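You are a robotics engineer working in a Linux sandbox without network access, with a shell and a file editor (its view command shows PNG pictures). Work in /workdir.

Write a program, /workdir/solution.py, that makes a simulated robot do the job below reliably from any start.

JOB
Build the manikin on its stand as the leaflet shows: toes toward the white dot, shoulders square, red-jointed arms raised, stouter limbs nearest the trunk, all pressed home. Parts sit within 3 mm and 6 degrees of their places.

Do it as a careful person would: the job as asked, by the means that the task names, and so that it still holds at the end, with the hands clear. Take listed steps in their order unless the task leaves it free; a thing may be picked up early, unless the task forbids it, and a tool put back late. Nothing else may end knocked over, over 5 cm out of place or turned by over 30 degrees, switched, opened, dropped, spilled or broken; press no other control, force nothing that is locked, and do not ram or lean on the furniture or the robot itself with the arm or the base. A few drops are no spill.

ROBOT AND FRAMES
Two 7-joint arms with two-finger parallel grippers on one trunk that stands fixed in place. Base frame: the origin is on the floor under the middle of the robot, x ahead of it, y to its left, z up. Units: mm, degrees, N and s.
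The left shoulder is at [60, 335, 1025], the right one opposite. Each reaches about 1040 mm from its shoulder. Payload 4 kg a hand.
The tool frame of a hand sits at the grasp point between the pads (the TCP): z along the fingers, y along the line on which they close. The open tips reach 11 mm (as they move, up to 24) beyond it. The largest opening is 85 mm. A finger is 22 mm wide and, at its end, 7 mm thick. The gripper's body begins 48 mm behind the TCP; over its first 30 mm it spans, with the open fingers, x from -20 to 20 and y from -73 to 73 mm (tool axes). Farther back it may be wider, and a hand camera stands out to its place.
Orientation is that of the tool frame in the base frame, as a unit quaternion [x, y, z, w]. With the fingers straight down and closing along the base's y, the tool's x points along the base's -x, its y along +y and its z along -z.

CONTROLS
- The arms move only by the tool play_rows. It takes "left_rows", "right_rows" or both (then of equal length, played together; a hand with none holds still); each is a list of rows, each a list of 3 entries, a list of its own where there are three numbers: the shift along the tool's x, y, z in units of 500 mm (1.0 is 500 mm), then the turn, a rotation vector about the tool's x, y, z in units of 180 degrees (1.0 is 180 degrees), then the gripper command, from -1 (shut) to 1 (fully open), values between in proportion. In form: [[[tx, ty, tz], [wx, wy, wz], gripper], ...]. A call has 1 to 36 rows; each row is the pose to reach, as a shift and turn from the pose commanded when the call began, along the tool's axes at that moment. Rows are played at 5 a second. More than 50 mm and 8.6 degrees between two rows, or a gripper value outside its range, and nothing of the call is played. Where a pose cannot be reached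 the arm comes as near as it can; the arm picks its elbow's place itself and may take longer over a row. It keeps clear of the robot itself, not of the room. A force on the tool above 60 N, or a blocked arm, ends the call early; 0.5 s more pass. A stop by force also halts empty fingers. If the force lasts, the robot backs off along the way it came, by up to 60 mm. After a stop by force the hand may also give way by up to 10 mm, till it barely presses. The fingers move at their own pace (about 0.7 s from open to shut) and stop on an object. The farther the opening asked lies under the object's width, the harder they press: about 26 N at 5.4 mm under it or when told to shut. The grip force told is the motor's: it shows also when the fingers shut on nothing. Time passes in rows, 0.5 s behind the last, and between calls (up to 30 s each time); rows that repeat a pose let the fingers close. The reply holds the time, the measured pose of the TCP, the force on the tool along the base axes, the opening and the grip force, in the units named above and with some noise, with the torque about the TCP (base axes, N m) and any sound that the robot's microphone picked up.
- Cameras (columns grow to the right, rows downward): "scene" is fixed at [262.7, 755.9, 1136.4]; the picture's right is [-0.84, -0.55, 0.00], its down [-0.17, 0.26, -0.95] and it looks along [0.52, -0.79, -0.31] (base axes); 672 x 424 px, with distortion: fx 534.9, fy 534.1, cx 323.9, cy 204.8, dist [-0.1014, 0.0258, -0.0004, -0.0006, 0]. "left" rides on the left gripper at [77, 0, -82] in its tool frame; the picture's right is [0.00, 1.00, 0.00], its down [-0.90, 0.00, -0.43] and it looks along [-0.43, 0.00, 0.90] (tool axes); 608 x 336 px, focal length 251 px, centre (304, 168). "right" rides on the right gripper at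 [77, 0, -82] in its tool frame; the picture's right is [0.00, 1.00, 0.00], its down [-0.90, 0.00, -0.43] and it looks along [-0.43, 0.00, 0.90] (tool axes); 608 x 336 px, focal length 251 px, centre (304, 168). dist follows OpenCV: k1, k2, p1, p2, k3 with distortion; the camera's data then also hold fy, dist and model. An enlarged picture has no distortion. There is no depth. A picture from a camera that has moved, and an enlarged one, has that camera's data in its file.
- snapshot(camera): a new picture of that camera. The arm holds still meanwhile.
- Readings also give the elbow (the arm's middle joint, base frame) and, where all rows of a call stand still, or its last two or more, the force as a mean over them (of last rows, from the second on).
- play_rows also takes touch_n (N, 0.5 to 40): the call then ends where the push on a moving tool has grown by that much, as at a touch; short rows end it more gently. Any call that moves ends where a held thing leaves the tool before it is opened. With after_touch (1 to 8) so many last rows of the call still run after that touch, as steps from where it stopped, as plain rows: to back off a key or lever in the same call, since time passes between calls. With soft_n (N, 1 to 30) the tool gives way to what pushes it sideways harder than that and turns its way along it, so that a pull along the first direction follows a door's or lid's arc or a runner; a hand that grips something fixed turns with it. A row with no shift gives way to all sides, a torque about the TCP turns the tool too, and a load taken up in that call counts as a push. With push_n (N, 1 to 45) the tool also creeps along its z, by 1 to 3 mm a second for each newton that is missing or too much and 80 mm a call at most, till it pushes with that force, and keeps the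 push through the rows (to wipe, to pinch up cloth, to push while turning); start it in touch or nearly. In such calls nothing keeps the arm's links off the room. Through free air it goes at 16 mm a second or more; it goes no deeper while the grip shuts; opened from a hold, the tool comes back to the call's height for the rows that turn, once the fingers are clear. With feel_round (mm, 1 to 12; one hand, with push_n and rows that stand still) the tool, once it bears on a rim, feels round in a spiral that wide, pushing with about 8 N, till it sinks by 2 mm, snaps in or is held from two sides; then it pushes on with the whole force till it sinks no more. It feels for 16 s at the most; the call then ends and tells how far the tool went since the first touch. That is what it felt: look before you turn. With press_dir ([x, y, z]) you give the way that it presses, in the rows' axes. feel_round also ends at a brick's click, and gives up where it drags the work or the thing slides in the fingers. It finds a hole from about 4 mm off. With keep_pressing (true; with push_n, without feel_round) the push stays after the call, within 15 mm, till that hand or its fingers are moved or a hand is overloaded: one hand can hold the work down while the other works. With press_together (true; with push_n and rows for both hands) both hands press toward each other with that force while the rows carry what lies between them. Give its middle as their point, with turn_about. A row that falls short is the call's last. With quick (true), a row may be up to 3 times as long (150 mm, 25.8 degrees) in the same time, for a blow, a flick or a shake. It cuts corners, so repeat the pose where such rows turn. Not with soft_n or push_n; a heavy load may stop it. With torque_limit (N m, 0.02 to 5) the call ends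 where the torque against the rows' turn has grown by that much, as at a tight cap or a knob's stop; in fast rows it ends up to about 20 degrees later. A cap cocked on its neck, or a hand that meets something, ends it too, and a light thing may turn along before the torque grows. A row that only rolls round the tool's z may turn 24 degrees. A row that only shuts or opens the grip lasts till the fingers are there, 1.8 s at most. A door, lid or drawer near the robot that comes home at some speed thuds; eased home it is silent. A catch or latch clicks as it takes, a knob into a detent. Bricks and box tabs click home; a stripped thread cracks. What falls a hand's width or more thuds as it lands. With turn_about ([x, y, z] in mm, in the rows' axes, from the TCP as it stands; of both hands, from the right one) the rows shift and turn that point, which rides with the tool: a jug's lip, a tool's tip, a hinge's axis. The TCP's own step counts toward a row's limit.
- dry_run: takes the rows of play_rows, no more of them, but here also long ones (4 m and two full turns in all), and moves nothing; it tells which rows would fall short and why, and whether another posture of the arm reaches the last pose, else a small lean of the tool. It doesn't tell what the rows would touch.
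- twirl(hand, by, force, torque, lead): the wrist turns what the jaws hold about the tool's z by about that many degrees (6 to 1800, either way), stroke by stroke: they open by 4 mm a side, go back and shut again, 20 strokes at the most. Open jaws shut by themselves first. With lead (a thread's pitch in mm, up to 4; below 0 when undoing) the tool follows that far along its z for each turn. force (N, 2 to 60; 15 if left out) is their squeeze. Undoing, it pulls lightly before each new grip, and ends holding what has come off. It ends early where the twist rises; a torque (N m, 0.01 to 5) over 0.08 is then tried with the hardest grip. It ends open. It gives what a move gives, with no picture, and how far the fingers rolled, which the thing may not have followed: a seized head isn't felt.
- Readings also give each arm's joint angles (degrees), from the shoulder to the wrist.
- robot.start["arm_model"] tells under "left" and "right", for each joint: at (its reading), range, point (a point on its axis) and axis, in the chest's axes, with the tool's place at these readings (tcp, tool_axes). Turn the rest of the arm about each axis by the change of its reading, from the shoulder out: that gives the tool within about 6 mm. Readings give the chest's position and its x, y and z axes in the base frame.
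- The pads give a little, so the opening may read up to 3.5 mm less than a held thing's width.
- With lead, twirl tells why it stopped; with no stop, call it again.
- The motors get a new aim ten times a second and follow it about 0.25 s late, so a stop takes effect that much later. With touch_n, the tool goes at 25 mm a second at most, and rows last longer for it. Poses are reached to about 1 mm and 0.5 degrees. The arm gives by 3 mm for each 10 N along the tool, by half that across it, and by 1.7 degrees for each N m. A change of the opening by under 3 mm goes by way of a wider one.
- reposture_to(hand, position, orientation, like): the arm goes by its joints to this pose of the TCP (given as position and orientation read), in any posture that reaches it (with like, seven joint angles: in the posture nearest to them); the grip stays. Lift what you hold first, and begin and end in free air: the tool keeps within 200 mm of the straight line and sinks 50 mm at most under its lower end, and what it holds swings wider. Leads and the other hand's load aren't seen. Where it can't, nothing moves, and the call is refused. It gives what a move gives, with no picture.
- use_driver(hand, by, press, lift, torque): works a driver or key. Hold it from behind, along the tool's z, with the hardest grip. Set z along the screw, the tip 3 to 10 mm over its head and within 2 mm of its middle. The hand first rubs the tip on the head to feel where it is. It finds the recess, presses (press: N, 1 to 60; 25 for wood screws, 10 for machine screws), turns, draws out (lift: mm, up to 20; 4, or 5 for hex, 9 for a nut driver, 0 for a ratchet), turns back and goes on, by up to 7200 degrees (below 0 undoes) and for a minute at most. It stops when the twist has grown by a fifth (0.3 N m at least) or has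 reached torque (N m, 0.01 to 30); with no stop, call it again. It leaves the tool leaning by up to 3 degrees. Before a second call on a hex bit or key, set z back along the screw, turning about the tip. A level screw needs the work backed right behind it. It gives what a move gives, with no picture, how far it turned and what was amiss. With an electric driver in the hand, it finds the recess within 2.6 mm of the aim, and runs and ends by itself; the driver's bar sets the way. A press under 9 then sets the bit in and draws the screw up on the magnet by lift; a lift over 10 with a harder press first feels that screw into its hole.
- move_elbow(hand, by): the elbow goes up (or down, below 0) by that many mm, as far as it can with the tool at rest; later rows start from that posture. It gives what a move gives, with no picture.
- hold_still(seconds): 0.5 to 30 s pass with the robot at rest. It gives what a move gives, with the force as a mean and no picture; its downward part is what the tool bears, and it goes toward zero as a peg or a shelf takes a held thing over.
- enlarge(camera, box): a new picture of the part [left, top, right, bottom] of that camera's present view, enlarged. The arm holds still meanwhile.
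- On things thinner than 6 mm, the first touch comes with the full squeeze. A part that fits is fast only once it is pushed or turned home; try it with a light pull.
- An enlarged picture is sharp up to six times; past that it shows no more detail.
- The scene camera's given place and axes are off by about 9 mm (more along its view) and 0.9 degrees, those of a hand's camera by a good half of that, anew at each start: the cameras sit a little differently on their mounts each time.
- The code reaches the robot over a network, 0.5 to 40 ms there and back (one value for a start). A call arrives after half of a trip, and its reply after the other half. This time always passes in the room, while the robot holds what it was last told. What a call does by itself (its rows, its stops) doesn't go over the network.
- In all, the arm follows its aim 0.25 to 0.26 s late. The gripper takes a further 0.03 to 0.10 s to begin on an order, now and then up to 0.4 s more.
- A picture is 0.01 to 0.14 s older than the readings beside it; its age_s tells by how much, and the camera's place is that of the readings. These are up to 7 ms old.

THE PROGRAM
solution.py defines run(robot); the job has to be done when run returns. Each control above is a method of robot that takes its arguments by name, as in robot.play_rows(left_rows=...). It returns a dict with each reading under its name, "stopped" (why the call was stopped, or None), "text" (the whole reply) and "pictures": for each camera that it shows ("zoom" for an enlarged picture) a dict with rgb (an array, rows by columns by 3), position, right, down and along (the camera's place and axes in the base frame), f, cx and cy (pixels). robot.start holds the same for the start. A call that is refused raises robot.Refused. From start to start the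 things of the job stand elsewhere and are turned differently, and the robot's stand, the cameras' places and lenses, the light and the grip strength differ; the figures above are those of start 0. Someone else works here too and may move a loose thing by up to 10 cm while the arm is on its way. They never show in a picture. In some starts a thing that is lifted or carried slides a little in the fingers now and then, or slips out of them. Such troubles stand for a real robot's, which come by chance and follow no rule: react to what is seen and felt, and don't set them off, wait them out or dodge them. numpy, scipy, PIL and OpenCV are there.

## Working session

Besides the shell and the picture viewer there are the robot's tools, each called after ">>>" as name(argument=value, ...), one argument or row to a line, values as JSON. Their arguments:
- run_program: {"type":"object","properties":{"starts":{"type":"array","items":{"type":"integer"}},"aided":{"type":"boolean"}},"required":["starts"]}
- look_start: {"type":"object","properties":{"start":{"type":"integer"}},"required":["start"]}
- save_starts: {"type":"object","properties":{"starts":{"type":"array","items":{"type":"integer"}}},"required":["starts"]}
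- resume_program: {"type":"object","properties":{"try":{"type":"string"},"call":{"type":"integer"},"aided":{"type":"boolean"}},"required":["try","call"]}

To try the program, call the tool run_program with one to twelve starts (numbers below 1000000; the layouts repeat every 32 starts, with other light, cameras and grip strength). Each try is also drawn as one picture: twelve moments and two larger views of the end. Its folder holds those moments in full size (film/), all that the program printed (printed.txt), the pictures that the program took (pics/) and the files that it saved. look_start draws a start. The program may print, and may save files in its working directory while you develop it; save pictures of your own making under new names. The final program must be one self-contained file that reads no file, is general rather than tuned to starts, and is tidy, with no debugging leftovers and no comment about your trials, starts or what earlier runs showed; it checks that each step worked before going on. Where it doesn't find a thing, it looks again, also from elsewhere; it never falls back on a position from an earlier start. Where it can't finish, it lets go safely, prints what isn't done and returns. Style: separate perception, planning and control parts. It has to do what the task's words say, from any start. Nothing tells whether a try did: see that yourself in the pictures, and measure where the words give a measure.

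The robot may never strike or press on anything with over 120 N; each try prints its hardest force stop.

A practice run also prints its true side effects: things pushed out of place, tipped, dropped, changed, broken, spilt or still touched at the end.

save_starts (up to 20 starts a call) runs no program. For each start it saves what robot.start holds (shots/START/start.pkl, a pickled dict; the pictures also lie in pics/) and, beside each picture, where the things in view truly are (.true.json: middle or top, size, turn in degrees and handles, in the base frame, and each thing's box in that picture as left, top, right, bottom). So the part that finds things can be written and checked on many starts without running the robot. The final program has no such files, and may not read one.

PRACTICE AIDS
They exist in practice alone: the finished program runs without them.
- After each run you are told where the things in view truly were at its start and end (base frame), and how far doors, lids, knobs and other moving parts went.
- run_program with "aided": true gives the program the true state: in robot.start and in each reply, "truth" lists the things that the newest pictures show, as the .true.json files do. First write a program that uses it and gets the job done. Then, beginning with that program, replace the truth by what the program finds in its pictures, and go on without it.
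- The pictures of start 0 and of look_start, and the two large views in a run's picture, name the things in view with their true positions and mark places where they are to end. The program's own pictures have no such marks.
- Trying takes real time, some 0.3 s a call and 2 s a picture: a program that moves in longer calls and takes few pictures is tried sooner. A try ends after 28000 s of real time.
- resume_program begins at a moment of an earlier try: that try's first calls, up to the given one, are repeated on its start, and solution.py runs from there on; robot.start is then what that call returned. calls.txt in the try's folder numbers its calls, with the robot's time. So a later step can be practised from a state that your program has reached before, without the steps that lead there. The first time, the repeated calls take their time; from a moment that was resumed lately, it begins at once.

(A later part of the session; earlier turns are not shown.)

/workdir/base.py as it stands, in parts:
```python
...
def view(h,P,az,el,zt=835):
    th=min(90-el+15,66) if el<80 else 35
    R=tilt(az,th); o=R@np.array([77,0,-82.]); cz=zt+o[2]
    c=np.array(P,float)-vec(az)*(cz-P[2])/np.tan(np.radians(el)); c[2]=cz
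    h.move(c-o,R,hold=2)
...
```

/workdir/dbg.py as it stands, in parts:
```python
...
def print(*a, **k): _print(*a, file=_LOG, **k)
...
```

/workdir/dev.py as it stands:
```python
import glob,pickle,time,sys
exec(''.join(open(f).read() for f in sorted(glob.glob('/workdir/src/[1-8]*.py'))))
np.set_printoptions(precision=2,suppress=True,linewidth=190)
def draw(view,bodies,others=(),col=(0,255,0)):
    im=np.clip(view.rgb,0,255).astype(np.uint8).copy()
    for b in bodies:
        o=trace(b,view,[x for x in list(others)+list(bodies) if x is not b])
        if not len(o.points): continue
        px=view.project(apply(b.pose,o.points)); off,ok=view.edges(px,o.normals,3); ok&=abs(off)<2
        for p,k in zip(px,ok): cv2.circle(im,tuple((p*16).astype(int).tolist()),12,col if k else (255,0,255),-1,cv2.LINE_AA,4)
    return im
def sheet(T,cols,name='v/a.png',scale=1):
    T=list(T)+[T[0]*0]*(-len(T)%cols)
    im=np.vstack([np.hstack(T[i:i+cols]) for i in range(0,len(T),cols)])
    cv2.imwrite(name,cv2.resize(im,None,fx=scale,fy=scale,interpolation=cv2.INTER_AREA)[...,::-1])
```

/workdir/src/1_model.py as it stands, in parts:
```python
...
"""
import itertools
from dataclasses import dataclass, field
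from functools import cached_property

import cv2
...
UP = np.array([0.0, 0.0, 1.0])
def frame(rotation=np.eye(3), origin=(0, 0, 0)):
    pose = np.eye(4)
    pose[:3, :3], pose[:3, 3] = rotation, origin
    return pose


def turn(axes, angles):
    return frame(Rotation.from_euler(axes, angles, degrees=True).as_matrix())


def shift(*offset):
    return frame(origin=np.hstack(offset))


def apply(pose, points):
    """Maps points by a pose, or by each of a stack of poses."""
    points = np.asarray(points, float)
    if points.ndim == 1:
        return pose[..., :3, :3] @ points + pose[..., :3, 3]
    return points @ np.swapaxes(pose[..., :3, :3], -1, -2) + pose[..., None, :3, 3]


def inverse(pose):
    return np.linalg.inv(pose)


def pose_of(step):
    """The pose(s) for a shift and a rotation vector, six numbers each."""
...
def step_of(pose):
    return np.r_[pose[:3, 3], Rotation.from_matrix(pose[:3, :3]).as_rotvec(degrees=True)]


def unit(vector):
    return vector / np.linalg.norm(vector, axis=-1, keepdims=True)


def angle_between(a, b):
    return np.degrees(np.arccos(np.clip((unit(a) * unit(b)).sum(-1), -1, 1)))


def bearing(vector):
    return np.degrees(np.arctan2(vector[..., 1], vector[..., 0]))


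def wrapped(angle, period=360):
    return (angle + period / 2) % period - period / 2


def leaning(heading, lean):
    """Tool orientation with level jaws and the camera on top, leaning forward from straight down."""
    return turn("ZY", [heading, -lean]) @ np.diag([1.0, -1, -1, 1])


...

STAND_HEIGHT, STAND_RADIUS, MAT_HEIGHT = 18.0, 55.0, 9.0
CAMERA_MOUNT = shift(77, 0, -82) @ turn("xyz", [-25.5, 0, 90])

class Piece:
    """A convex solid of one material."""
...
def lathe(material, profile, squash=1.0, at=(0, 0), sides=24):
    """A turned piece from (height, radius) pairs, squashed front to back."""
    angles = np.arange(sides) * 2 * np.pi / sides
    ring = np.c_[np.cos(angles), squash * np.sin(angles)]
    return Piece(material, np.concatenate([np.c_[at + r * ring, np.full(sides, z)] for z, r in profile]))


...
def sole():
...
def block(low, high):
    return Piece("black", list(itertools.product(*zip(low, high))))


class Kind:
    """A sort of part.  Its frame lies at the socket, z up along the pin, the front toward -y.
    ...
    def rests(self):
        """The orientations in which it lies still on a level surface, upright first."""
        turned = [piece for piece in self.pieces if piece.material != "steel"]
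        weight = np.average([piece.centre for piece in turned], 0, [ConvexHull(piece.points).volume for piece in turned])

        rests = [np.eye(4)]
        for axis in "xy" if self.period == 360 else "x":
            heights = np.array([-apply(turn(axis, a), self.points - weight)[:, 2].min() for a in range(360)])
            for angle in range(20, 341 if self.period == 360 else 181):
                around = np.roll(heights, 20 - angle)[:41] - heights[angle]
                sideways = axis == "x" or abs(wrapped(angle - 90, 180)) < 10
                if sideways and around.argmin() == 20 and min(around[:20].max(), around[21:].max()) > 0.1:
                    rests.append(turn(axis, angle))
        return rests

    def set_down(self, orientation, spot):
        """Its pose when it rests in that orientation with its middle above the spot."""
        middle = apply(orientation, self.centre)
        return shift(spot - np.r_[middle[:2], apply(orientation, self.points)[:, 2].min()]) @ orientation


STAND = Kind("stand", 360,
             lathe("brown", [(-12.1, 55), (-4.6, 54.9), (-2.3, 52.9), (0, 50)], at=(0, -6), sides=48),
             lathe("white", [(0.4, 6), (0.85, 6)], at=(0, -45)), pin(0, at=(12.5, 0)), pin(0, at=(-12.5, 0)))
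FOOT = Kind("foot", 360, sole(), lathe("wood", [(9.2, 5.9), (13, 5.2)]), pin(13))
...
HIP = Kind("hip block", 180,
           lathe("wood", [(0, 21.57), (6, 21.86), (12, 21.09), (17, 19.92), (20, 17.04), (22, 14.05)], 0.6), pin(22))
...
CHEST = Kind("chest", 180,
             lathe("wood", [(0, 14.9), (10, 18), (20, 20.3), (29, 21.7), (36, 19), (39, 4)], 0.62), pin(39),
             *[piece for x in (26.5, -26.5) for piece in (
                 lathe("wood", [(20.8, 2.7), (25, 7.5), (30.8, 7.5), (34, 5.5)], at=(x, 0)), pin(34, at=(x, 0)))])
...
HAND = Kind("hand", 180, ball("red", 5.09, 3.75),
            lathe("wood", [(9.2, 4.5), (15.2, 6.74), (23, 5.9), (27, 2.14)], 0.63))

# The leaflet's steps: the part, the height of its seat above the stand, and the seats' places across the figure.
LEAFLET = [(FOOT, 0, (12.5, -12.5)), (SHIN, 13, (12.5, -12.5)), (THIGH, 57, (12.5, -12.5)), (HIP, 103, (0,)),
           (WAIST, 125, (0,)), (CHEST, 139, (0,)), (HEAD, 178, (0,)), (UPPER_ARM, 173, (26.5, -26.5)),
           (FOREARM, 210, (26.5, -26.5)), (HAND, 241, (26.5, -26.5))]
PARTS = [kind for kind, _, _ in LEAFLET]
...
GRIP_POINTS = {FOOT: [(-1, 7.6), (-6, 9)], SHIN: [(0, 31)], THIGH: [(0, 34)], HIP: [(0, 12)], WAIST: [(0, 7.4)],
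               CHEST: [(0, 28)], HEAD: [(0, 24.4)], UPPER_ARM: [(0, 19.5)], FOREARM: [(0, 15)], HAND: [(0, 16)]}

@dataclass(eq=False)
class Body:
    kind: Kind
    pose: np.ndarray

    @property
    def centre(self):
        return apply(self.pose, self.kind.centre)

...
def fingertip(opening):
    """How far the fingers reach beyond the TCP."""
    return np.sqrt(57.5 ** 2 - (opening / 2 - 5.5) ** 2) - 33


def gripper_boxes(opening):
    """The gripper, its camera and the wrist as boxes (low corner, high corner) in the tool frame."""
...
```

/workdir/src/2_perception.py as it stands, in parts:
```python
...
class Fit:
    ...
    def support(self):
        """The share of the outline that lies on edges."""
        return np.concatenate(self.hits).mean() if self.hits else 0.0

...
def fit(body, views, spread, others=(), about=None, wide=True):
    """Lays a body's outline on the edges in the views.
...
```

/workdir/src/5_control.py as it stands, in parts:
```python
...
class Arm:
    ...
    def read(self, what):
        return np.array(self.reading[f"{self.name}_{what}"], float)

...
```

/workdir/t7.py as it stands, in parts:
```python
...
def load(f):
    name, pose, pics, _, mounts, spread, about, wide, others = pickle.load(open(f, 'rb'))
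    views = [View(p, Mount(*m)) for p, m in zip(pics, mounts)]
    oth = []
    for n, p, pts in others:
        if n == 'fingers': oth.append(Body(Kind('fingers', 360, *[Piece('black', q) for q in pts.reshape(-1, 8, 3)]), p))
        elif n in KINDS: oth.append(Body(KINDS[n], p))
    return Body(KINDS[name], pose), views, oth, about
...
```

>>> run_program(
  starts=[0],
)

```text
start 0: the program ran to its end; ended at 14 s after 6 calls; force stops 0; side effects: none; picture: runs/028_start0/film.png
truly, at the start (base frame, mm): manikin stand middle [765.0, -31.0, 753.0], turned -111.0 degrees; manikin hip block middle [745.0, 263.0, 764.0], turned -82.0 degrees; manikin foot middle [665.0, 202.0, 759.0], turned -82.0 degrees; manikin shin middle [757.0, 174.0, 775.0], turned -82.0 degrees; manikin thigh middle [733.0, 353.0, 779.0], turned -82.0 degrees; manikin foot middle [692.0, -207.0, 759.0], turned -95.0 degrees; manikin shin middle [778.0, -224.0, 775.0], turned -95.0 degrees; manikin thigh middle [762.0, -404.0, 779.0], turned -95.0 degrees; manikin waist ball middle [659.0, 302.0, 760.0], turned -82.0 degrees; manikin chest middle [770.0, -314.0, 772.0], turned -95.0 degrees; manikin head middle [686.0, -357.0, 767.0], turned -95.0 degrees; manikin upper arm middle [679.0, 154.0, 771.0], turned -82.0 degrees; manikin forearm middle [652.0, 352.0, 768.0], turned -82.0 degrees; manikin hand middle [665.0, 253.0, 762.0], turned -82.0 degrees; manikin upper arm middle [691.0, -307.0, 771.0], turned -95.0 degrees; manikin forearm middle [682.0, -407.0, 768.0], turned -95.0 degrees
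truly, at the end (base frame, mm): manikin stand middle [765.0, -31.0, 753.0], turned -111.0 degrees; manikin hip block middle [745.0, 263.0, 764.0], turned -82.0 degrees; manikin foot middle [665.0, 202.0, 759.0], turned -82.0 degrees; manikin shin middle [757.0, 174.0, 775.0], turned -82.0 degrees; manikin thigh middle [733.0, 353.0, 779.0], turned -82.0 degrees; manikin foot middle [692.0, -207.0, 759.0], turned -95.0 degrees; manikin shin middle [778.0, -224.0, 775.0], turned -95.0 degrees; manikin waist ball middle [659.0, 302.0, 760.0], turned -82.0 degrees; manikin chest middle [770.0, -314.0, 772.0], turned -95.0 degrees; manikin head middle [686.0, -357.0, 767.0], turned -95.0 degrees; manikin upper arm middle [679.0, 154.0, 771.0], turned -82.0 degrees; manikin forearm middle [652.0, 352.0, 768.0], turned -82.0 degrees; manikin hand middle [665.0, 253.0, 762.0], turned -82.0 degrees; manikin upper arm middle [691.0, -307.0, 771.0], turned -95.0 degrees; manikin hand middle [695.0, -257.0, 762.0], turned -95.0 degrees; manikin parts board middle [705.0, 258.0, 748.0], turned -82.0 degrees
[ -46.8   46.9  -64.4  142.8  150.2   50.3 -124.5]
0 {'stopped': None, 'every row is in reach': '', 'pictures': {}} every row is in reach
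1 {'stopped': None, 'every row is in reach': '', 'pictures': {}} every row is in reach
2 {'stopped': None, 'every row is in reach': '', 'pictures': {}} every row is in reach
3 {'stopped': None, 'left hand would fall short': 'row 1 (row 1: the arm is stretched; short by 197.0 mm and 14.0 degrees; no clear posture reaches the last pose from here)', 'pictures': {}} left hand would fall short: row 1 (row 1: the arm is stretched; short by 197.0 mm and 14.0 degrees; no clear posture reaches the last pose from here)
4 {'stopped': None, 'left hand would fall short': 'row 1 (row 1: joint 2, 5 at its end (1 is at the shoulder); short by 141.0 mm and 17.0 degrees; another posture of the arm reaches the last pose)', 'pictures': {}} left hand would fall short: row 1 (row 1: joint 2, 5 at its end (1 is at the shoulder); short by 141.0 mm and 17.0 degrees; another posture of the arm reaches the last pose)
```

```bash
cd /workdir && cp -r src src_v25 && python - <<'E'
import re
def sub(path, a, b, n=1):
    s = open(path).read(); assert a in s, (path, a); open(path, 'w').write(s.replace(a, b, n))
m = 'src/1_model.py'
sub(m, "import itertools\n", "import itertools\nimport re\nfrom collections import Counter\n")
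sub(m, "STAND_HEIGHT, STAND_RADIUS, MAT_HEIGHT = 18.0, 55.0, 9.0\n", "USUAL_TABLE_HEIGHT = 740.0\nSTAND_HEIGHT, STAND_RADIUS, MAT_HEIGHT = 18.0, 55.0, 9.0\n")
sub(m, '''        turned = [piece for piece in self.pieces if piece.material != "steel"]
        weight = np.average([piece.centre for piece in turned], 0, [ConvexHull(piece.points).volume for piece in turned])

''', '''        masses = [ConvexHull(piece.points).volume * (4 if piece.material == "steel" else 1) for piece in self.pieces]
        weight = np.average([piece.centre for piece in self.pieces], 0, masses)
''')
sub(m, '''
# The leaflet's steps''', '''PEG = Kind("peg", 0, lathe("black", [(0, 2), (7, 2)], sides=8))

# The leaflet's steps''')
sub(m, '''@dataclass
class Ground:
    """What parts rest on: the table's height, the mats and the stand."""
    table: float
    stand: Body
    mats: list = field(default_factory=list)
''', '''def joined(bodies):
    """Several bodies as one, in the frame of the first."""
    pose = bodies[0].pose
    pieces = [Piece(piece.material, apply(inverse(pose) @ body.pose, piece.points)) for body in bodies for piece in body.kind.pieces]
    return Body(Kind(bodies[0].kind.name, 360, *pieces), pose)


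class Figure:
    """The stand, and the parts on it by their places (across the figure, height)."""

    def __init__(self, stand):
        self.stand, self.parts = stand, {}

    @property
    def bodies(self):
        return [self.stand, *self.parts.values()]

    def move(self, change):
        for body in self.bodies:
            body.pose = change @ body.pose

    def pins_at(self, place):
        """The pins that hold the part at this place, each with the body that it belongs to."""
        planned = apply(self.stand.pose, (place[0], 0, place[1]))
        pins = [(apply(body.pose, base), body) for body in self.bodies for base in body.kind.pins]
        return [(base, body) for base, body in pins if abs(base[2] - planned[2]) < 4 and np.linalg.norm(base - planned) < 17]

    def bearers(self, place):
        return [body for _, body in self.pins_at(place)]

    def seat(self, place):
        """Where a part belongs: square to the stand, on the pins that bear it."""
        return frame(self.stand.pose[:3, :3], np.mean([base for base, _ in self.pins_at(place)], 0))

    def open_steps(self):
        """The leaflet's steps that aren't done, each as the kind of part and its empty places."""
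        steps = [(kind, [(x, height) for x in across if (x, height) not in self.parts]) for kind, height, across in LEAFLET]
        return [(kind, places) for kind, places in steps if places]


@dataclass
class Ground:
    """What parts rest on: the table's height, the stand, and the mats with their pegs."""
    table: float
    stand: Body
    mats: list = field(default_factory=list)
    pegs: list = field(default_factory=list)
''')
p = 'src/2_perception.py'
s = open(p).read().rstrip('\n') + '''


def register(view, body, others):
    """Shifts a view's camera so that it shows a body where that is known to be; gives whether the body was seen."""
    found = fit(body, [view], [1.5, 1.5, 1.5, 0, 0, 0], others)
    if found.good:
        view.told = shift(body.centre - found.body.centre) @ view.told
    return found.good


'''
open(p, 'w').write(s)
sub(p, "        return np.concatenate(self.hits).mean() if self.hits else 0.0", "        return np.concatenate(self.hits).mean() if self.hits else 0.0")
E
cat > src/4_planning.py <<'E'
# ======================================================================== planning

SIDES = {"left": 1, "right": -1}
WRIST_LENGTH, LONGEST_REACH = 309.5, 724.0
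OPEN_TO_PICK, OPEN_TO_RELEASE = 11.0, 3.5
BACK_OFF, STAND_OFF = 45.0, 27.0


def box_distance(points, boxes):
    outside = np.maximum(boxes[:, 0] - points[..., None, :], points[..., None, :] - boxes[:, 1])
    return np.linalg.norm(np.maximum(outside, 0), axis=-1) + np.minimum(outside.max(-1), 0)


def clearance(pose, boxes, bodies, ground, enough=6.0):
    """The smallest gap between boxes at that pose and the bodies or the ground, counted up to enough."""
    shares = np.array(list(itertools.product((0, 0.5, 1), repeat=3)))[:, None]
    points = apply(pose, (boxes[:, 0] + shares * (boxes[:, 1] - boxes[:, 0])).reshape(-1, 3))
    gap = min(enough, (points[:, 2] - ground.level(points, 3)).min())
    if gap < 0:
        return gap
    bodies, to_boxes = [*bodies, *ground.pegs], inverse(pose)
    rough = box_distance(apply(to_boxes, [body.centre for body in bodies]), boxes)
    for body, distances in zip(bodies, rough):
        near = distances - body.kind.radius < gap
        if near.any():
            gap = min(gap, box_distance(apply(to_boxes @ body.pose, body.kind.skin), boxes[near]).min())
    return gap


class Reach:
    """What tool poses suit an arm.  Poses that have just failed are shunned."""

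    def __init__(self, side, shoulder):
        self.side, self.shoulder, self.shunned = side, shoulder, []

    def stretch(self, tool):
        return np.linalg.norm(tool[..., :3, 3] - WRIST_LENGTH * tool[..., :3, 2] - self.shoulder, axis=-1)

    def strain(self, tool):
        """A cost that grows as the arm stretches or twists, infinite out of reach."""
        stretch, outward = self.stretch(tool), unit((tool[..., :3, 3] - self.shoulder) * (1, 1, 0))
        twist = abs(wrapped(bearing(tool[..., :3, 1]) + 90 - bearing(outward)))
        cost = (np.maximum(stretch - 670, 0) / 40) ** 2 + (twist / 70) ** 2 + 10 * abs(tool[..., 2, 1])
        cost += np.maximum(-self.side * tool[..., 1, 3] - 80, 0) / 100
        for pose in self.shunned:
            cost += 3 * (np.linalg.norm(((tool - pose) * (1, 1, 1, 0.01)), axis=(-2, -1)) < 0.4)
        possible = (stretch < LONGEST_REACH) & (stretch > 380) & (tool[..., 2, 2] < 0.3)
        return np.where(possible & ((tool[..., :3, 2] * outward).sum(-1) > -0.35), cost, np.inf)

    def home(self, height):
        return shift(600, 270 * self.side, height) @ leaning(-10 * self.side, 42)

    def staging(self, tool, table):
        """A pose high over the arm's own side, turned like this one, at which it can change its posture."""
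        poses = np.array([frame(tool[:3, :3], (x, 320 * self.side, table + 240)) for x in range(480, 760, 20)])
        return poses[np.argmin(abs(self.stretch(poses) - 560))]


@dataclass
class Grasp:
    """The tool's pose in the part's frame, the part's width there, and how much worse it is than the best."""
    tool: np.ndarray
    width: float
    cost: float


@cache
def grasps(kind, usual):
    """Ways to hold a part with the jaws closing square to its axis, best first: the usual ones, or all."""
    spins = {0: [0], 180: [0, 10, -10, 20, -20, 90], 360: [0, 180] if usual else [0, 180, 90, -90]}[kind.period]
    leans, rolls = ((35, 45), (0,)) if usual else ((25, 35, 45, 55, 65, 72, 80, 90, 100), (0, 180))
    pad_points = [(0, 11), (0, 7), (0, 4), (5, 6), (-5, 6), (7, 4), (-7, 4), (8, 3), (-8, 3)]
    found = []
    for spin, lean, roll, (front, height) in itertools.product(spins, leans, rolls, GRIP_POINTS[kind]):
        tool = shift(0, front, height) @ leaning(90 + spin, lean) @ turn("z", roll)
        around = apply(inverse(tool), kind.skin)
        across_jaws = around[np.hypot(around[:, 0], around[:, 2]) < 9, 1]
        width, middle = np.ptp(across_jaws), (across_jaws.min() + across_jaws.max()) / 2
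        skew = abs(wrapped(spin, 90))
        for across, depth in pad_points:
            margin = min(11 - abs(across), depth) - width / 3 * np.sin(np.radians(skew))
            cost = 0.4 * max(7 - margin, 0) + (skew / 14) ** 2 + (abs(lean - 42) / 15) ** 1.3 + 0.1 * abs(front)
            found.append(Grasp(tool @ shift(-across, middle, depth - fingertip(width)), width, cost))
    return sorted(found, key=lambda grasp: grasp.cost)


def alike(kind):
    """The turns that leave a part looking the same."""
    return np.array([turn("z", angle) for angle in range(0, 360, kind.period or 10)])


def best_pose(reach, grasp, poses, gap_at, limit):
    """Of the part's poses the one that costs the least strain and tightness, if that's under the limit: cost and pose."""
    tools = poses @ grasp.tool
    strains, best = reach.strain(tools), (limit, None)
    for index in np.argsort(strains):
        if strains[index] >= best[0]:
            break
        gap = gap_at(tools[index])
        if gap >= 0.5 and strains[index] + 2.5 / gap - 2.5 / 6 < best[0]:
            best = strains[index] + 2.5 / gap - 2.5 / 6, poses[index]
    return best


def plan_taking(reach, grasp, poses, bodies, ground, limit=np.inf):
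    def gap_at(tool):
        gap = clearance(tool, gripper_boxes(grasp.width), bodies, ground)
        return gap if gap < 0.5 else min(gap, clearance(tool, gripper_boxes(grasp.width + OPEN_TO_PICK), bodies, ground))

    return best_pose(reach, grasp, poses, gap_at, limit)


def plan_leaving(reach, grasp, poses, bodies, ground, limit=np.inf):
    def gap_at(tool):
        boxes = gripper_boxes(grasp.width + OPEN_TO_RELEASE)
        gap = clearance(tool, boxes, bodies, ground)
        return gap if gap < 0.5 else min(gap, *[clearance(shift(rise * UP) @ tool, boxes, bodies, ground) for rise in (5, 11)])

    return best_pose(reach, grasp, poses, gap_at, limit)


@dataclass
class Move:
    """One part's way: the hand, the grasp, and the part's pose as it is taken and as it is left."""
    hand: str
    part: Body
    grasp: Grasp
    taken: np.ndarray
    left: np.ndarray
    cost: float


def plan_move(reaches, part, goals, bodies, ground):
    """The best way for either hand to bring a part to one of the goal poses, or None."""
    others = [body for body in bodies if body is not part]
    here, there = part.pose @ alike(part.kind), np.concatenate([goal @ alike(part.kind) for goal in goals])
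    best, limit = None, 30.0
    for usual in (True, False):
        for grasp, (hand, reach) in itertools.product(grasps(part.kind, usual), reaches.items()):
            least = grasp.cost + reach.strain(there @ grasp.tool).min()
            if least >= limit:
                continue
            cost, taken = plan_taking(reach, grasp, here, others, ground, limit - least)
            if taken is not None:
                more, left = plan_leaving(reach, grasp, there, others, ground, limit - grasp.cost - cost)
                if left is not None:
                    limit = grasp.cost + cost + more
                    best = Move(hand, part, grasp, taken, left, limit)
        if limit < 8:
            break
    return best


def plan_step(reaches, parts, seats, bodies, ground):
    """The next move of a leaflet's step, chosen so that the step's other part can follow: the move and its seat's index."""
    options = []
    for part, seat in itertools.product(parts, range(len(seats))):
        move = plan_move(reaches, part, [seats[seat]], bodies, ground)
        if move is None:
            continue
        rest = [body for body in bodies if body is not part] + [Body(part.kind, move.left)]
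        later = [plan_move(reaches, other, [seats[1 - seat]], rest, ground) for other in parts if other is not part and len(seats) > 1]
        options.append((move.cost + sum(then.cost if then else 30 for then in later), move, seat))
    return min(options, key=lambda option: option[0], default=(0, None, None))[1:]


def free_spot(side, bodies, ground):
    """A roomy, level spot in easy reach on that side."""
    spots = np.array([(x, y * side, 0.0) for x in range(620, 730, 10) for y in range(100, 440, 10)])
    spots[:, 2] = ground.level(spots)
    room = np.min([np.linalg.norm((spots - body.centre)[:, :2], axis=1) - body.kind.radius for body in [*bodies, *ground.pegs]], 0)
    level = ground.level(spots, 35) == ground.level(spots, -35)
    return spots[np.argmax(np.minimum(room, 60) - 100 * ~level - 0.08 * np.linalg.norm(spots[:, :2] - (660, 220 * side), axis=1))]


def resting_poses(kind, spot, rests):
    return [kind.set_down(turn("z", heading) @ rest, spot) for rest in rests for heading in (-90, 0, 180, 90)]


def plan_relay(reaches, part, seats, bodies, ground):
    """A move that sets a part down anew, so that it can go on from there to one of the seats; None if there is none."""
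    others, best, limit = [body for body in bodies if body is not part], None, np.inf
    spots = [free_spot(side, others, ground) for side in sorted(SIDES.values(), key=lambda side: -side * part.centre[1])]
    for rest, spot in itertools.product(part.kind.rests, spots):
        for pose in resting_poses(part.kind, spot, [rest])[:4 if part.kind.period or rest[2, 2] < 1 else 1]:
            move = plan_move(reaches, part, [pose], bodies, ground)
            onward = move and move.cost < limit and plan_move(reaches, Body(part.kind, pose), seats, others, ground)
            if onward and move.cost + onward.cost < limit:
                best, limit = move, move.cost + onward.cost
        if limit < 25:
            break
    return best


def between(start, end, step=35.0, twist=7.5):
    """Poses along the straight way from start to end, without start."""
    change = step_of(inverse(start) @ end)
    count = int(np.ceil(max(np.linalg.norm(change[:3]) / step, np.linalg.norm(change[3:]) / twist, 1)))
    return list(start @ pose_of(np.arange(1, count + 1)[:, None] / count * change))


def at_height(pose, height):
    return shift(max(height - pose[2, 3], 0) * UP) @ pose


def route(reach, start, end, opening, bodies, ground, held=None):
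    """Waypoints from start to end that keep the hand, and the body it holds (in the tool frame), clear."""
    boxes = gripper_boxes(opening)

    def gap_at(tool):
        gap = clearance(tool, boxes, bodies, ground, 14)
        if held is not None:
            bounds = np.array([[held.kind.points.min(0), held.kind.points.max(0)]])
            gap = min(gap, clearance(tool @ held.pose, bounds, bodies, ground, 14))
        return gap

    def shortfall(way):
        poses = [pose for a, b in zip([start] + way, way) for pose in between(a, b, 10, 5)]
        return max(min(14, *[gap - 1 + 0.2 * np.linalg.norm(pose[:3, 3] - last[:3, 3]) for last, gap in ends]) - gap_at(pose)
                   for pose in poses)

    ends = [(start, gap_at(start)), (end, gap_at(end))]
    top = max(start[2, 3], end[2, 3])
    ways = [[end]]
    for rise in (0, 25, 55, 100):
        over = [at_height(start, top + rise), at_height(end, top + rise)]
        ways += [[over[0], end], [over[1], end], over + [end]]
    for rise in (0, 60, 130):
        ways.append([at_height(start, top + rise), reach.home(max(top + rise, ground.table + 150)), at_height(end, top + rise), end])
    tried = []
    for way in ways:
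        tried.append(shortfall(way))
        if tried[-1] <= 0:
            return way
    return ways[int(np.argmin(tried))]


def looking_at(point, heading, lean, distance, above=0.0, aside=0.0, roll=0.0):
    """The tool pose from which the camera sees the point that far above and aside of its picture's middle."""
    tool = leaning(heading, lean) @ turn("z", roll)
    ray = unit(np.array([np.tan(np.radians(aside)), -np.tan(np.radians(above)), 1]))
    return shift(point - apply(tool @ CAMERA_MOUNT, ray * distance)) @ tool


def hands_apart(one, other):
    """The gap between two hands at these tool poses, each taken from its fingers to behind its wrist."""
    spine = np.array([[0, 0, z] for z in range(0, -400, -30)] + [[70, 0, -85]])
    return np.linalg.norm(apply(one, spine)[:, None] - apply(other, spine), axis=2).min() - 120


def watching_pose(reach, point, table, busy=()):
    """A pose from which a hand sees the point from its own side, clear of the other hand's busy poses."""
    poses = []
    for distance, direction in ((250, 70), (260, 85), (290, 95), (340, 95), (420, 85)):
        tool = leaning(-reach.side * (direction - 45), 50)
        eye = point - apply(turn("z", -reach.side * direction), [distance, 0, 0])
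        eye[2] = max(point[2] + 0.66 * distance, table + 215)
        poses.append(shift(eye - apply(tool, CAMERA_MOUNT[:3, 3])) @ tool)
        while reach.stretch(poses[-1]) > LONGEST_REACH - 15:
            poses[-1] = shift(-10, 0, 0) @ poses[-1]
        if all(hands_apart(poses[-1], pose) > 50 for pose in busy):
            break
    return poses[-1]


class Joints:
    """An arm's joints, to name the posture that it should take."""

    def __init__(self, model, chest, side):
        self.side, self.at, self.limits = side, np.array(model["at"]), np.transpose(model["range"])
        self.points, self.axes = apply(chest, model["point"]), unit(np.array(model["axis"]) @ chest[:3, :3].T)
        self.tool = chest @ frame(np.transpose(model["tool_axes"]), model["tcp"])

    def forward(self, angles):
        """The tool's pose and the joints' places."""
        pose, places = np.eye(4), []
        for point, axis, change in zip(self.points, self.axes, angles - self.at):
            places.append(apply(pose, point))
            pose = pose @ shift(point) @ pose_of(np.r_[0, 0, 0, axis * change]) @ shift(-point)
        return pose @ self.tool, places

    def postures(self, goal, swivel=40):
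        """Sets of joint angles for a tool pose, best first, with the elbow swung outward from straight up."""
        def misses(angles):
            tool, (_, shoulder, _, elbow, _, wrist, _) = self.forward(angles)
            outward = unit(np.cross(UP, wrist - shoulder))
            upward = np.cross(unit(wrist - shoulder), outward)
            swung = np.degrees(np.arctan2((elbow - shoulder) @ outward * self.side, (elbow - shoulder) @ upward))
            return np.r_[step_of(inverse(goal) @ tool) * (1, 1, 1, 3, 3, 3), 0.1 * (swung - swivel)]

        wrists = [(90, 40, -70), (20, 40, 90), (90, 40, 140), (-60, -40, 70), (-60, -40, -70), (90, -40, 0)]
        tries = [least_squares(misses, [-20, 55, -55, 95, *wrist], bounds=self.limits, max_nfev=40) for wrist in wrists]
        found = []
        for result in sorted(tries, key=lambda result: round(result.cost, 1)):
            if not found or result.cost < 20 and all(abs(result.x - angles).max() > 60 for angles in found):
                found.append(result.x)
        return found


E
sed -i 's/^from functools import cached_property/from functools import cache, cached_property/' src/1_model.py
cat > t8.py <<'E'
# offline planning for fallen parts
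from dev import *
import json
K={k.name:k for k in PARTS}
def scene(s):
    t=json.load(open(f'shots/{s}/pics/000_scene.true.json')); t=t['things'] if 'things' in t else t
    st=[x for x in t if 'stand' in x['name']][0]; S=Body(STAND,shift(*st['centre'][:2],758)@turn('z',st['yaw'])@shift(0,6,0))
    loose=[Body(K[x['name'][8:]],shift(*x['centre'][:2],749)@turn('z',x['yaw'])@shift(0,7.3*('foot' in x['name']),0)) for x in t if x['name'][8:] in K]
    f=[b for b in loose if b.kind is FOOT and b.centre[1]<0]
    if f and sum(b.kind is HAND for b in loose)<2: loose.append(Body(HAND,f[0].pose@shift(50,-7.3,0)))
    mats=[]
    for sg,k in ((1,HIP),(-1,CHEST)):
        b=[b for b in loose if b.kind is k][0]; mats.append(Body(Kind('mat',180,block((-120,-80,0),(120,80,9))),b.pose@shift(0,-40,-9)))
    return Figure(S), loose, Ground(740.,S,mats,[Body(PEG,b.pose) for b in loose])
R={n:Reach(g,np.array([60,335*g,1025.])) for n,g in SIDES.items()}
def show(m):
    a,b=m.taken@m.grasp.tool,m.left@m.grasp.tool
    return f'{m.hand[0]} az {bearing(a[:3,2]):4.0f} {bearing(b[:3,2]):4.0f} lean {angle_between(a[:3,2],-UP):3.0f} {angle_between(b[:3,2],-UP):3.0f} cam{int(b[2,0]>0)} side {np.degrees(np.arcsin(a[2,1])):3.0f} g {m.grasp.cost:.1f} c {m.cost:4.1f}'
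if __name__=='__main__':
  rng=np.random.default_rng(int(sys.argv[2]))
  F,loose,G=scene(int(sys.argv[1]))
  for kind,places in F.open_steps():
    for place in places:
        ps=[p for p in loose if p.kind is kind]; p=min(ps,key=lambda p:-p.centre[1]*place[0]); loose.remove(p)
        for _ in range(int(sys.argv[3])):
            while True:
                spot=np.array([rng.uniform(620,820),rng.uniform(-300,300),0]); spot[2]=G.level(spot)
                if G.level(spot,25)==G.level(spot,-25) and all(np.linalg.norm((b.centre-spot)[:2])>28 for b in loose+G.pegs+F.bodies): break
            ri=rng.integers(1,len(kind.rests)); h=rng.uniform(-180,180)
            b=Body(kind,kind.set_down(turn('z',h)@kind.rests[ri],spot)); bodies=loose+F.bodies+[b]
            t0=time.time(); m=plan_move(R,b,[F.seat(place)],bodies,G); t1=time.time()
            r=None if m else plan_relay(R,b,[F.seat(place)],bodies,G)
            print(f'{kind.name:10} r{ri} {spot[0]:4.0f} {spot[1]:4.0f} pin->{bearing(b.pose[:3,2]):4.0f}', show(m) if m else 'RELAY '+show(r)+f' up {r.left[2,2]:.0f}' if r else 'NONE', f't {t1-t0:.0f} {time.time()-t1:.0f}', flush=True)
        F.parts[place]=Body(kind,F.seat(place))
E
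python - <<'E'
exec(open('/workdir/dev.py').read())
for k in PARTS: print(k.name, [step_of(r)[3:].round().tolist() for r in k.rests[1:]])
E
ls shots; timeout 550 python t8.py 0 1 2
```

```text
foot [[151.0, 0.0, 0.0], [-119.0, -0.0, -0.0], [0.0, 90.0, 0.0], [-0.0, -90.0, -0.0]]
shin [[87.0, 0.0, 0.0]]
thigh [[85.0, 0.0, 0.0]]
hip block [[98.0, 0.0, 0.0]]
waist ball [[134.0, 0.0, 0.0]]
chest [[82.0, 0.0, 0.0]]
head [[74.0, 0.0, 0.0], [180.0, 0.0, 0.0]]
upper arm [[94.0, 0.0, 0.0]]
forearm [[92.0, 0.0, 0.0]]
hand [[94.0, 0.0, 0.0]]
0
1
10
11
12
13
14
15
16
17
18
19
2
3
4
5
6
7
8
9
foot       r2  682  -46 pin->  57 NONE t 0 8
foot       r4  730 -283 pin-> -89 NONE t 1 11
foot       r2  728 -102 pin->  19 NONE t 0 7
foot       r4  676   -9 pin->  -7 NONE t 0 12
shin       r1  728 -134 pin-> 148 r az  -32   19 lean  42  45 cam1 side   0 g 1.7 c  5.6 t 0 0
shin       r1  643   74 pin->  10 l az -170  -31 lean   7  80 cam1 side   0 g 4.5 c  5.3 t 0 0
shin       r1  628   17 pin->-105 r az   75   69 lean  42  45 cam1 side   0 g 1.7 c  7.3 t 0 0
shin       r1  632   85 pin->  37 l az -143  -61 lean  22  65 cam1 side   0 g 3.3 c  5.1 t 0 0
thigh      r1  739 -144 pin->  32 r az   32   19 lean   5  90 cam1 side   0 g 4.9 c  5.7 t 0 0
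thigh      r1  784  110 pin->  13 l az   13  -31 lean  15 100 cam1 side   0 g 6.2 c  8.1 t 0 0
thigh      r1  787 -131 pin-> 167 r az  -13   69 lean  40  45 cam1 side   0 g 1.3 c  7.6 t 0 0
thigh      r1  716  237 pin->-118 l az   62  -71 lean  40  45 cam1 side   0 g 1.3 c  4.5 t 0 0
hip block  r1  738 -285 pin-> -28 r az  -28  -21 lean   2 100 cam1 side   0 g 5.8 c  6.9 t 0 0
hip block  r1  797   96 pin-> 178 r az   -2  -21 lean  53  45 cam0 side  -0 g 0.5 c  5.1 t 0 0
waist ball r1  786 -262 pin->  27 NONE t 0 1
waist ball r1  653  -75 pin->-156 r az   34   69 lean  70  65 cam0 side  -7 g 3.3 c 10.8 t 1 0
chest      r1  672  -47 pin-> 128 r az  -52  -21 lean  37  45 cam1 side   0 g 1.3 c  4.2 t 0 0
chest      r1  765   92 pin->-115 l az   54  -11 lean  38  45 cam1 side -10 g 3.8 c  9.0 t 0 0
head       r1  793   79 pin->-147 l az   33  -31 lean  29  45 cam1 side   0 g 0.5 c  4.3 t 0 0
head       r2  819 -154 pin->-178 NONE t 0 3
upper arm  r1  635 -145 pin->   5 r az -175   39 lean  14  80 cam1 side   0 g 4.5 c  5.6 t 0 0
upper arm  r1  737  204 pin->  -8 l az   -8   19 lean   6 100 cam1 side   0 g 7.4 c  8.6 t 0 0
upper arm  r1  661 -130 pin->-157 l az   23  -71 lean  39  55 cam1 side   0 g 2.4 c  6.9 t 1 0
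upper arm  r1  683   46 pin->  80 l az -100  -71 lean  39  55 cam1 side   0 g 2.4 c  5.6 t 0 0
forearm    r1  772   58 pin->  60 NONE t 0 2
forearm    r1  635   -7 pin-> 167 r az  -13   79 lean  47  45 cam0 side  -0 g 1.7 c  6.5 t 0 0
forearm    r1  647    4 pin->  13 l az -167  -21 lean   2  90 cam1 side   0 g 6.1 c  7.6 t 0 0
forearm    r1  658  -65 pin-> 173 l az   -7  -71 lean  47  45 cam0 side  -0 g 1.7 c  6.9 t 0 0
hand       r1  815   75 pin-> -20 NONE t 0 3
hand       r1  724 -115 pin->-128 r az   52  -21 lean   4  90 cam1 side   0 g 6.1 c 13.3 t 0 0
hand       r1  692   85 pin->-133 l az   47  -21 lean   4  90 cam1 side   0 g 6.1 c 10.9 t 0 0
hand       r1  623   -4 pin->  80 r az -100  -21 lean   4  90 cam1 side   0 g 6.1 c  9.3 t 0 0
```

```bash
cd /workdir && python - <<'E'
def sub(path, a, b, n=1):
    s = open(path).read(); assert a in s, (path, a); open(path, 'w').write(s.replace(a, b, n))
p='src/4_planning.py'
sub(p, "80, 90, 100), (0, 180))", "80, 90, 100, 115, 135, 155), (0, 180))")
sub(p, "(8, 3), (-8, 3)]", "(8, 3), (-8, 3), (9, 2), (-9, 2)]")
sub(p, "cost = 0.4 * max(7 - margin, 0) + (skew / 14) ** 2 + (abs(lean - 42) / 15) ** 1.3 + 0.1 * abs(front)",
       "cost = 0.4 * max(7 - margin, 0) + max(3 - margin, 0) + (skew / 14) ** 2 + abs(lean - 42) / 15 + 0.1 * abs(front)")
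s=open(p).read()
a=s.index('def resting_poses'); b=s.index('def between')
s=s[:a]+'''def ways_to_set_down(kind):
    """Orientations in which a part can be let go, each with the one that it then rests in.  A foot drops on its sole."""
    tilts = [turn("x", 40), turn("x", -40), turn("y", 28), turn("y", -28)] if kind is FOOT else []
    ways = [(rest, rest) for rest in kind.rests] + [(tilt, np.eye(4)) for tilt in tilts]
    return [(turn("z", heading) @ held, turn("z", heading) @ rest) for held, rest in ways for heading in (-90, 0, 180, 90)]


def plan_relay(reaches, part, seats, bodies, ground):
    """A move that sets a part down anew: so that it can go on to one of the seats, or at least nearer.  None if there is none."""
    others, options = [body for body in bodies if body is not part], []
    for side, (held, rest) in itertools.product(SIDES.values(), ways_to_set_down(part.kind)):
        spot = free_spot(side, others, ground)
        move = plan_move(reaches, part, [part.kind.set_down(held, spot)], bodies, ground)
        if move:
            onward = plan_move(reaches, Body(part.kind, part.kind.set_down(rest, spot)), seats, others, ground)
            options.append((move.cost + (onward.cost if onward else 40), move))
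    return min(options, key=lambda option: option[0], default=(0, None))


'''+s[b:]
open(p,'w').write(s)
sub('t8.py', "r=None if m else plan_relay(R,b,[F.seat(place)],bodies,G)", "c,r=(0,None) if m else plan_relay(R,b,[F.seat(place)],bodies,G)")
sub('t8.py', "f' up {r.left[2,2]:.0f}'", "f' up {r.left[2,2]:.1f} tot {c:.0f}'")
sub('t8.py', "            print(f'{kind.name:10}", "            if not m or m.cost>12: print(f'{kind.name:10}")
E
(timeout 550 python t8.py 0 1 8 > v/p1.txt &  timeout 550 python t8.py 5 2 8 > v/p2.txt; wait); cat v/p1.txt v/p2.txt
```

```text
foot       r2  682  -46 pin->  57 RELAY r az -123 -180 lean   4   4 cam0 side   0 g 5.9 c  6.9 up -0.5 tot 47 t 0 24
foot       r4  730 -283 pin-> -89 RELAY r az  -89  180 lean  10  10 cam0 side  -0 g 7.0 c 13.3 up -0.0 tot 53 t 1 35
foot       r2  728 -102 pin->  19 RELAY r az -161 -180 lean   4   4 cam0 side   0 g 6.2 c  8.3 up -0.5 tot 48 t 0 27
foot       r4  676   -9 pin->  -7 RELAY r az -172   90 lean   0  62 cam1 side   0 g 4.9 c  7.8 up 0.9 tot 11 t 0 26
foot       r3  728 -134 pin-> 169 RELAY r az  -11  180 lean  55   7 cam0 side   0 g 2.2 c  2.8 up 0.9 tot 7 t 0 30
foot       r1  723 -230 pin-> -46 RELAY r az  -46   -0 lean   4   4 cam1 side   0 g 7.6 c  8.7 up -0.9 tot 49 t 0 25
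foot       r4  775   68 pin->  14 RELAY l az   14   -0 lean  25  25 cam1 side   0 g 6.6 c  7.4 up -0.0 tot 47 t 0 20
foot       r4  632   85 pin-> -53 RELAY l az  142   -0 lean   0  62 cam1 side   0 g 4.5 c  6.5 up 0.9 tot 10 t 0 26
foot       r2  739 -144 pin->  93 RELAY l az  -87   90 lean  54  25 cam0 side  -0 g 2.5 c  6.7 up 0.8 tot 11 t 0 25
foot       r4  787 -131 pin->  77 RELAY r az   77   -0 lean  25  25 cam1 side   0 g 6.6 c  8.7 up -0.0 tot 49 t 0 24
foot       r4  716  237 pin->-148 RELAY l az   32   90 lean  35  27 cam0 side  -0 g 4.5 c  9.7 up 0.9 tot 14 t 0 38
foot       r2  797   96 pin->  -2 RELAY l az   -2   -0 lean  16  16 cam1 side   0 g 7.2 c  7.9 up -0.5 tot 48 t 0 30
foot       r4  786 -262 pin->  59 RELAY r az   59  -90 lean  10  72 cam1 side   0 g 7.0 c 14.2 up 0.9 tot 19 t 1 31
foot       r4  695 -110 pin->-111 RELAY r az   69  180 lean  55   7 cam0 side  -0 g 2.2 c  3.2 up 0.9 tot 8 t 1 28
foot       r3  656  -62 pin-> -86 RELAY r az   94  180 lean  55   7 cam0 side   0 g 2.2 c  3.7 up 0.9 tot 9 t 0 29
foot       r1  765   92 pin->-115 RELAY r az   65   90 lean  61  61 cam1 side  -0 g 3.7 c  5.8 up -0.9 tot 46 t 0 23
shin       r1  793   79 pin->  22 RELAY l az   22   -0 lean  28  28 cam1 side   0 g 6.5 c  7.6 up 0.1 tot 12 t 0 3
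shin       r1  815   75 pin-> -20 RELAY l az  -20   -0 lean  28  28 cam1 side   0 g 6.5 c  7.2 up 0.1 tot 11 t 0 3
shin       r1  772 -284 pin->-109 NONE t 1 13
hip block  r1  697  -96 pin->  45 r az   45  -21 lean   2 100 cam0 side  -0 g 3.9 c 13.0 t 0 0
hip block  r1  803  102 pin-> -21 RELAY l az  -21   -0 lean  17  17 cam1 side   0 g 5.3 c  5.7 up -0.1 tot 10 t 0 5
waist ball r1  697   36 pin-> -47 RELAY r az   86  -90 lean  25  19 cam0 side -14 g 6.5 c 12.6 up -0.7 tot 21 t 0 15
waist ball r1  670  -60 pin->  71 RELAY l az  -98  -90 lean  63  62 cam1 side  -7 g 3.6 c  8.1 up -0.7 tot 17 t 2 18
waist ball r1  750   51 pin-> 114 RELAY l az  -66  -90 lean  54  54 cam1 side   0 g 3.7 c  5.9 up -0.7 tot 15 t 2 18
waist ball r1  636 -137 pin-> -63 r az  117   69 lean  54  80 cam0 side   0 g 2.9 c 12.9 t 1 0
chest      r1  723 -118 pin-> 153 r az   51  -31 lean  10  80 cam0 side -10 g 11.5 c 21.2 t 1 0
foot       r2  672 -121 pin-> -57 RELAY r az  123   90 lean  19  60 cam1 side   0 g 5.7 c  8.7 up 0.8 tot 12 t 0 31
foot       r4  675   94 pin->-158 RELAY r az   22  180 lean  55   7 cam0 side  -0 g 2.2 c  2.8 up 0.9 tot 6 t 0 35
foot       r3  650  -40 pin-> -28 RELAY l az  -28  -90 lean  10  72 cam1 side   0 g 5.2 c  6.8 up 0.9 tot 9 t 1 32
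foot       r3  747  280 pin->  66 NONE t 0 27
foot       r3  714  116 pin->-142 RELAY r az   38  -90 lean  55   7 cam0 side   0 g 2.2 c  3.9 up 0.9 tot 7 t 1 34
foot       r1  756  210 pin-> -38 RELAY l az  -38   -0 lean   4   4 cam1 side   0 g 7.6 c  8.6 up -0.9 tot 49 t 0 23
foot       r1  739  217 pin->  51 RELAY l az   51   -0 lean   4   4 cam1 side   0 g 8.0 c 10.3 up -0.9 tot 50 t 0 23
foot       r2  743  198 pin->  89 RELAY l az  -91   -0 lean  47  32 cam1 side   0 g 3.8 c  6.9 up 0.8 tot 10 t 1 29
foot       r4  759  -97 pin->  78 RELAY r az   78   -0 lean  10  72 cam1 side   0 g 5.2 c  9.9 up 0.9 tot 15 t 1 29
foot       r3  624  200 pin->-144 RELAY r az   36  -90 lean  55   7 cam0 side   0 g 2.2 c  4.8 up 0.9 tot 8 t 1 36
foot       r4  665  113 pin->  15 RELAY l az -149   -0 lean   0  62 cam1 side   0 g 4.9 c  6.9 up 0.9 tot 12 t 0 34
foot       r3  631  289 pin-> -19 RELAY l az  161  180 lean  18  18 cam0 side   0 g 3.7 c  4.3 up 0.0 tot 44 t 0 34
foot       r4  698  -80 pin->   2 RELAY r az -162   90 lean   0  62 cam1 side   0 g 3.7 c  8.4 up 0.9 tot 13 t 0 32
foot       r3  708 -119 pin->  41 RELAY r az    0    0 lean   0  62 cam1 side   0 g 4.5 c  7.5 up 0.9 tot 13 t 0 28
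foot       r4  662   38 pin->  23 RELAY l az -142   -0 lean   0  62 cam1 side   0 g 4.5 c  6.6 up 0.9 tot 12 t 0 29
foot       r4  657  -26 pin->-119 RELAY r az   61  180 lean  55   7 cam0 side  -0 g 2.2 c  2.9 up 0.9 tot 7 t 0 37
shin       r1  815   63 pin->  78 NONE t 0 8
thigh      r1  769 -275 pin-> -18 NONE t 0 10
waist ball r1  716   95 pin-> -74 RELAY l az    5  -90 lean   7   1 cam1 side  -7 g 6.6 c 10.5 up -0.7 tot 19 t 1 17
```

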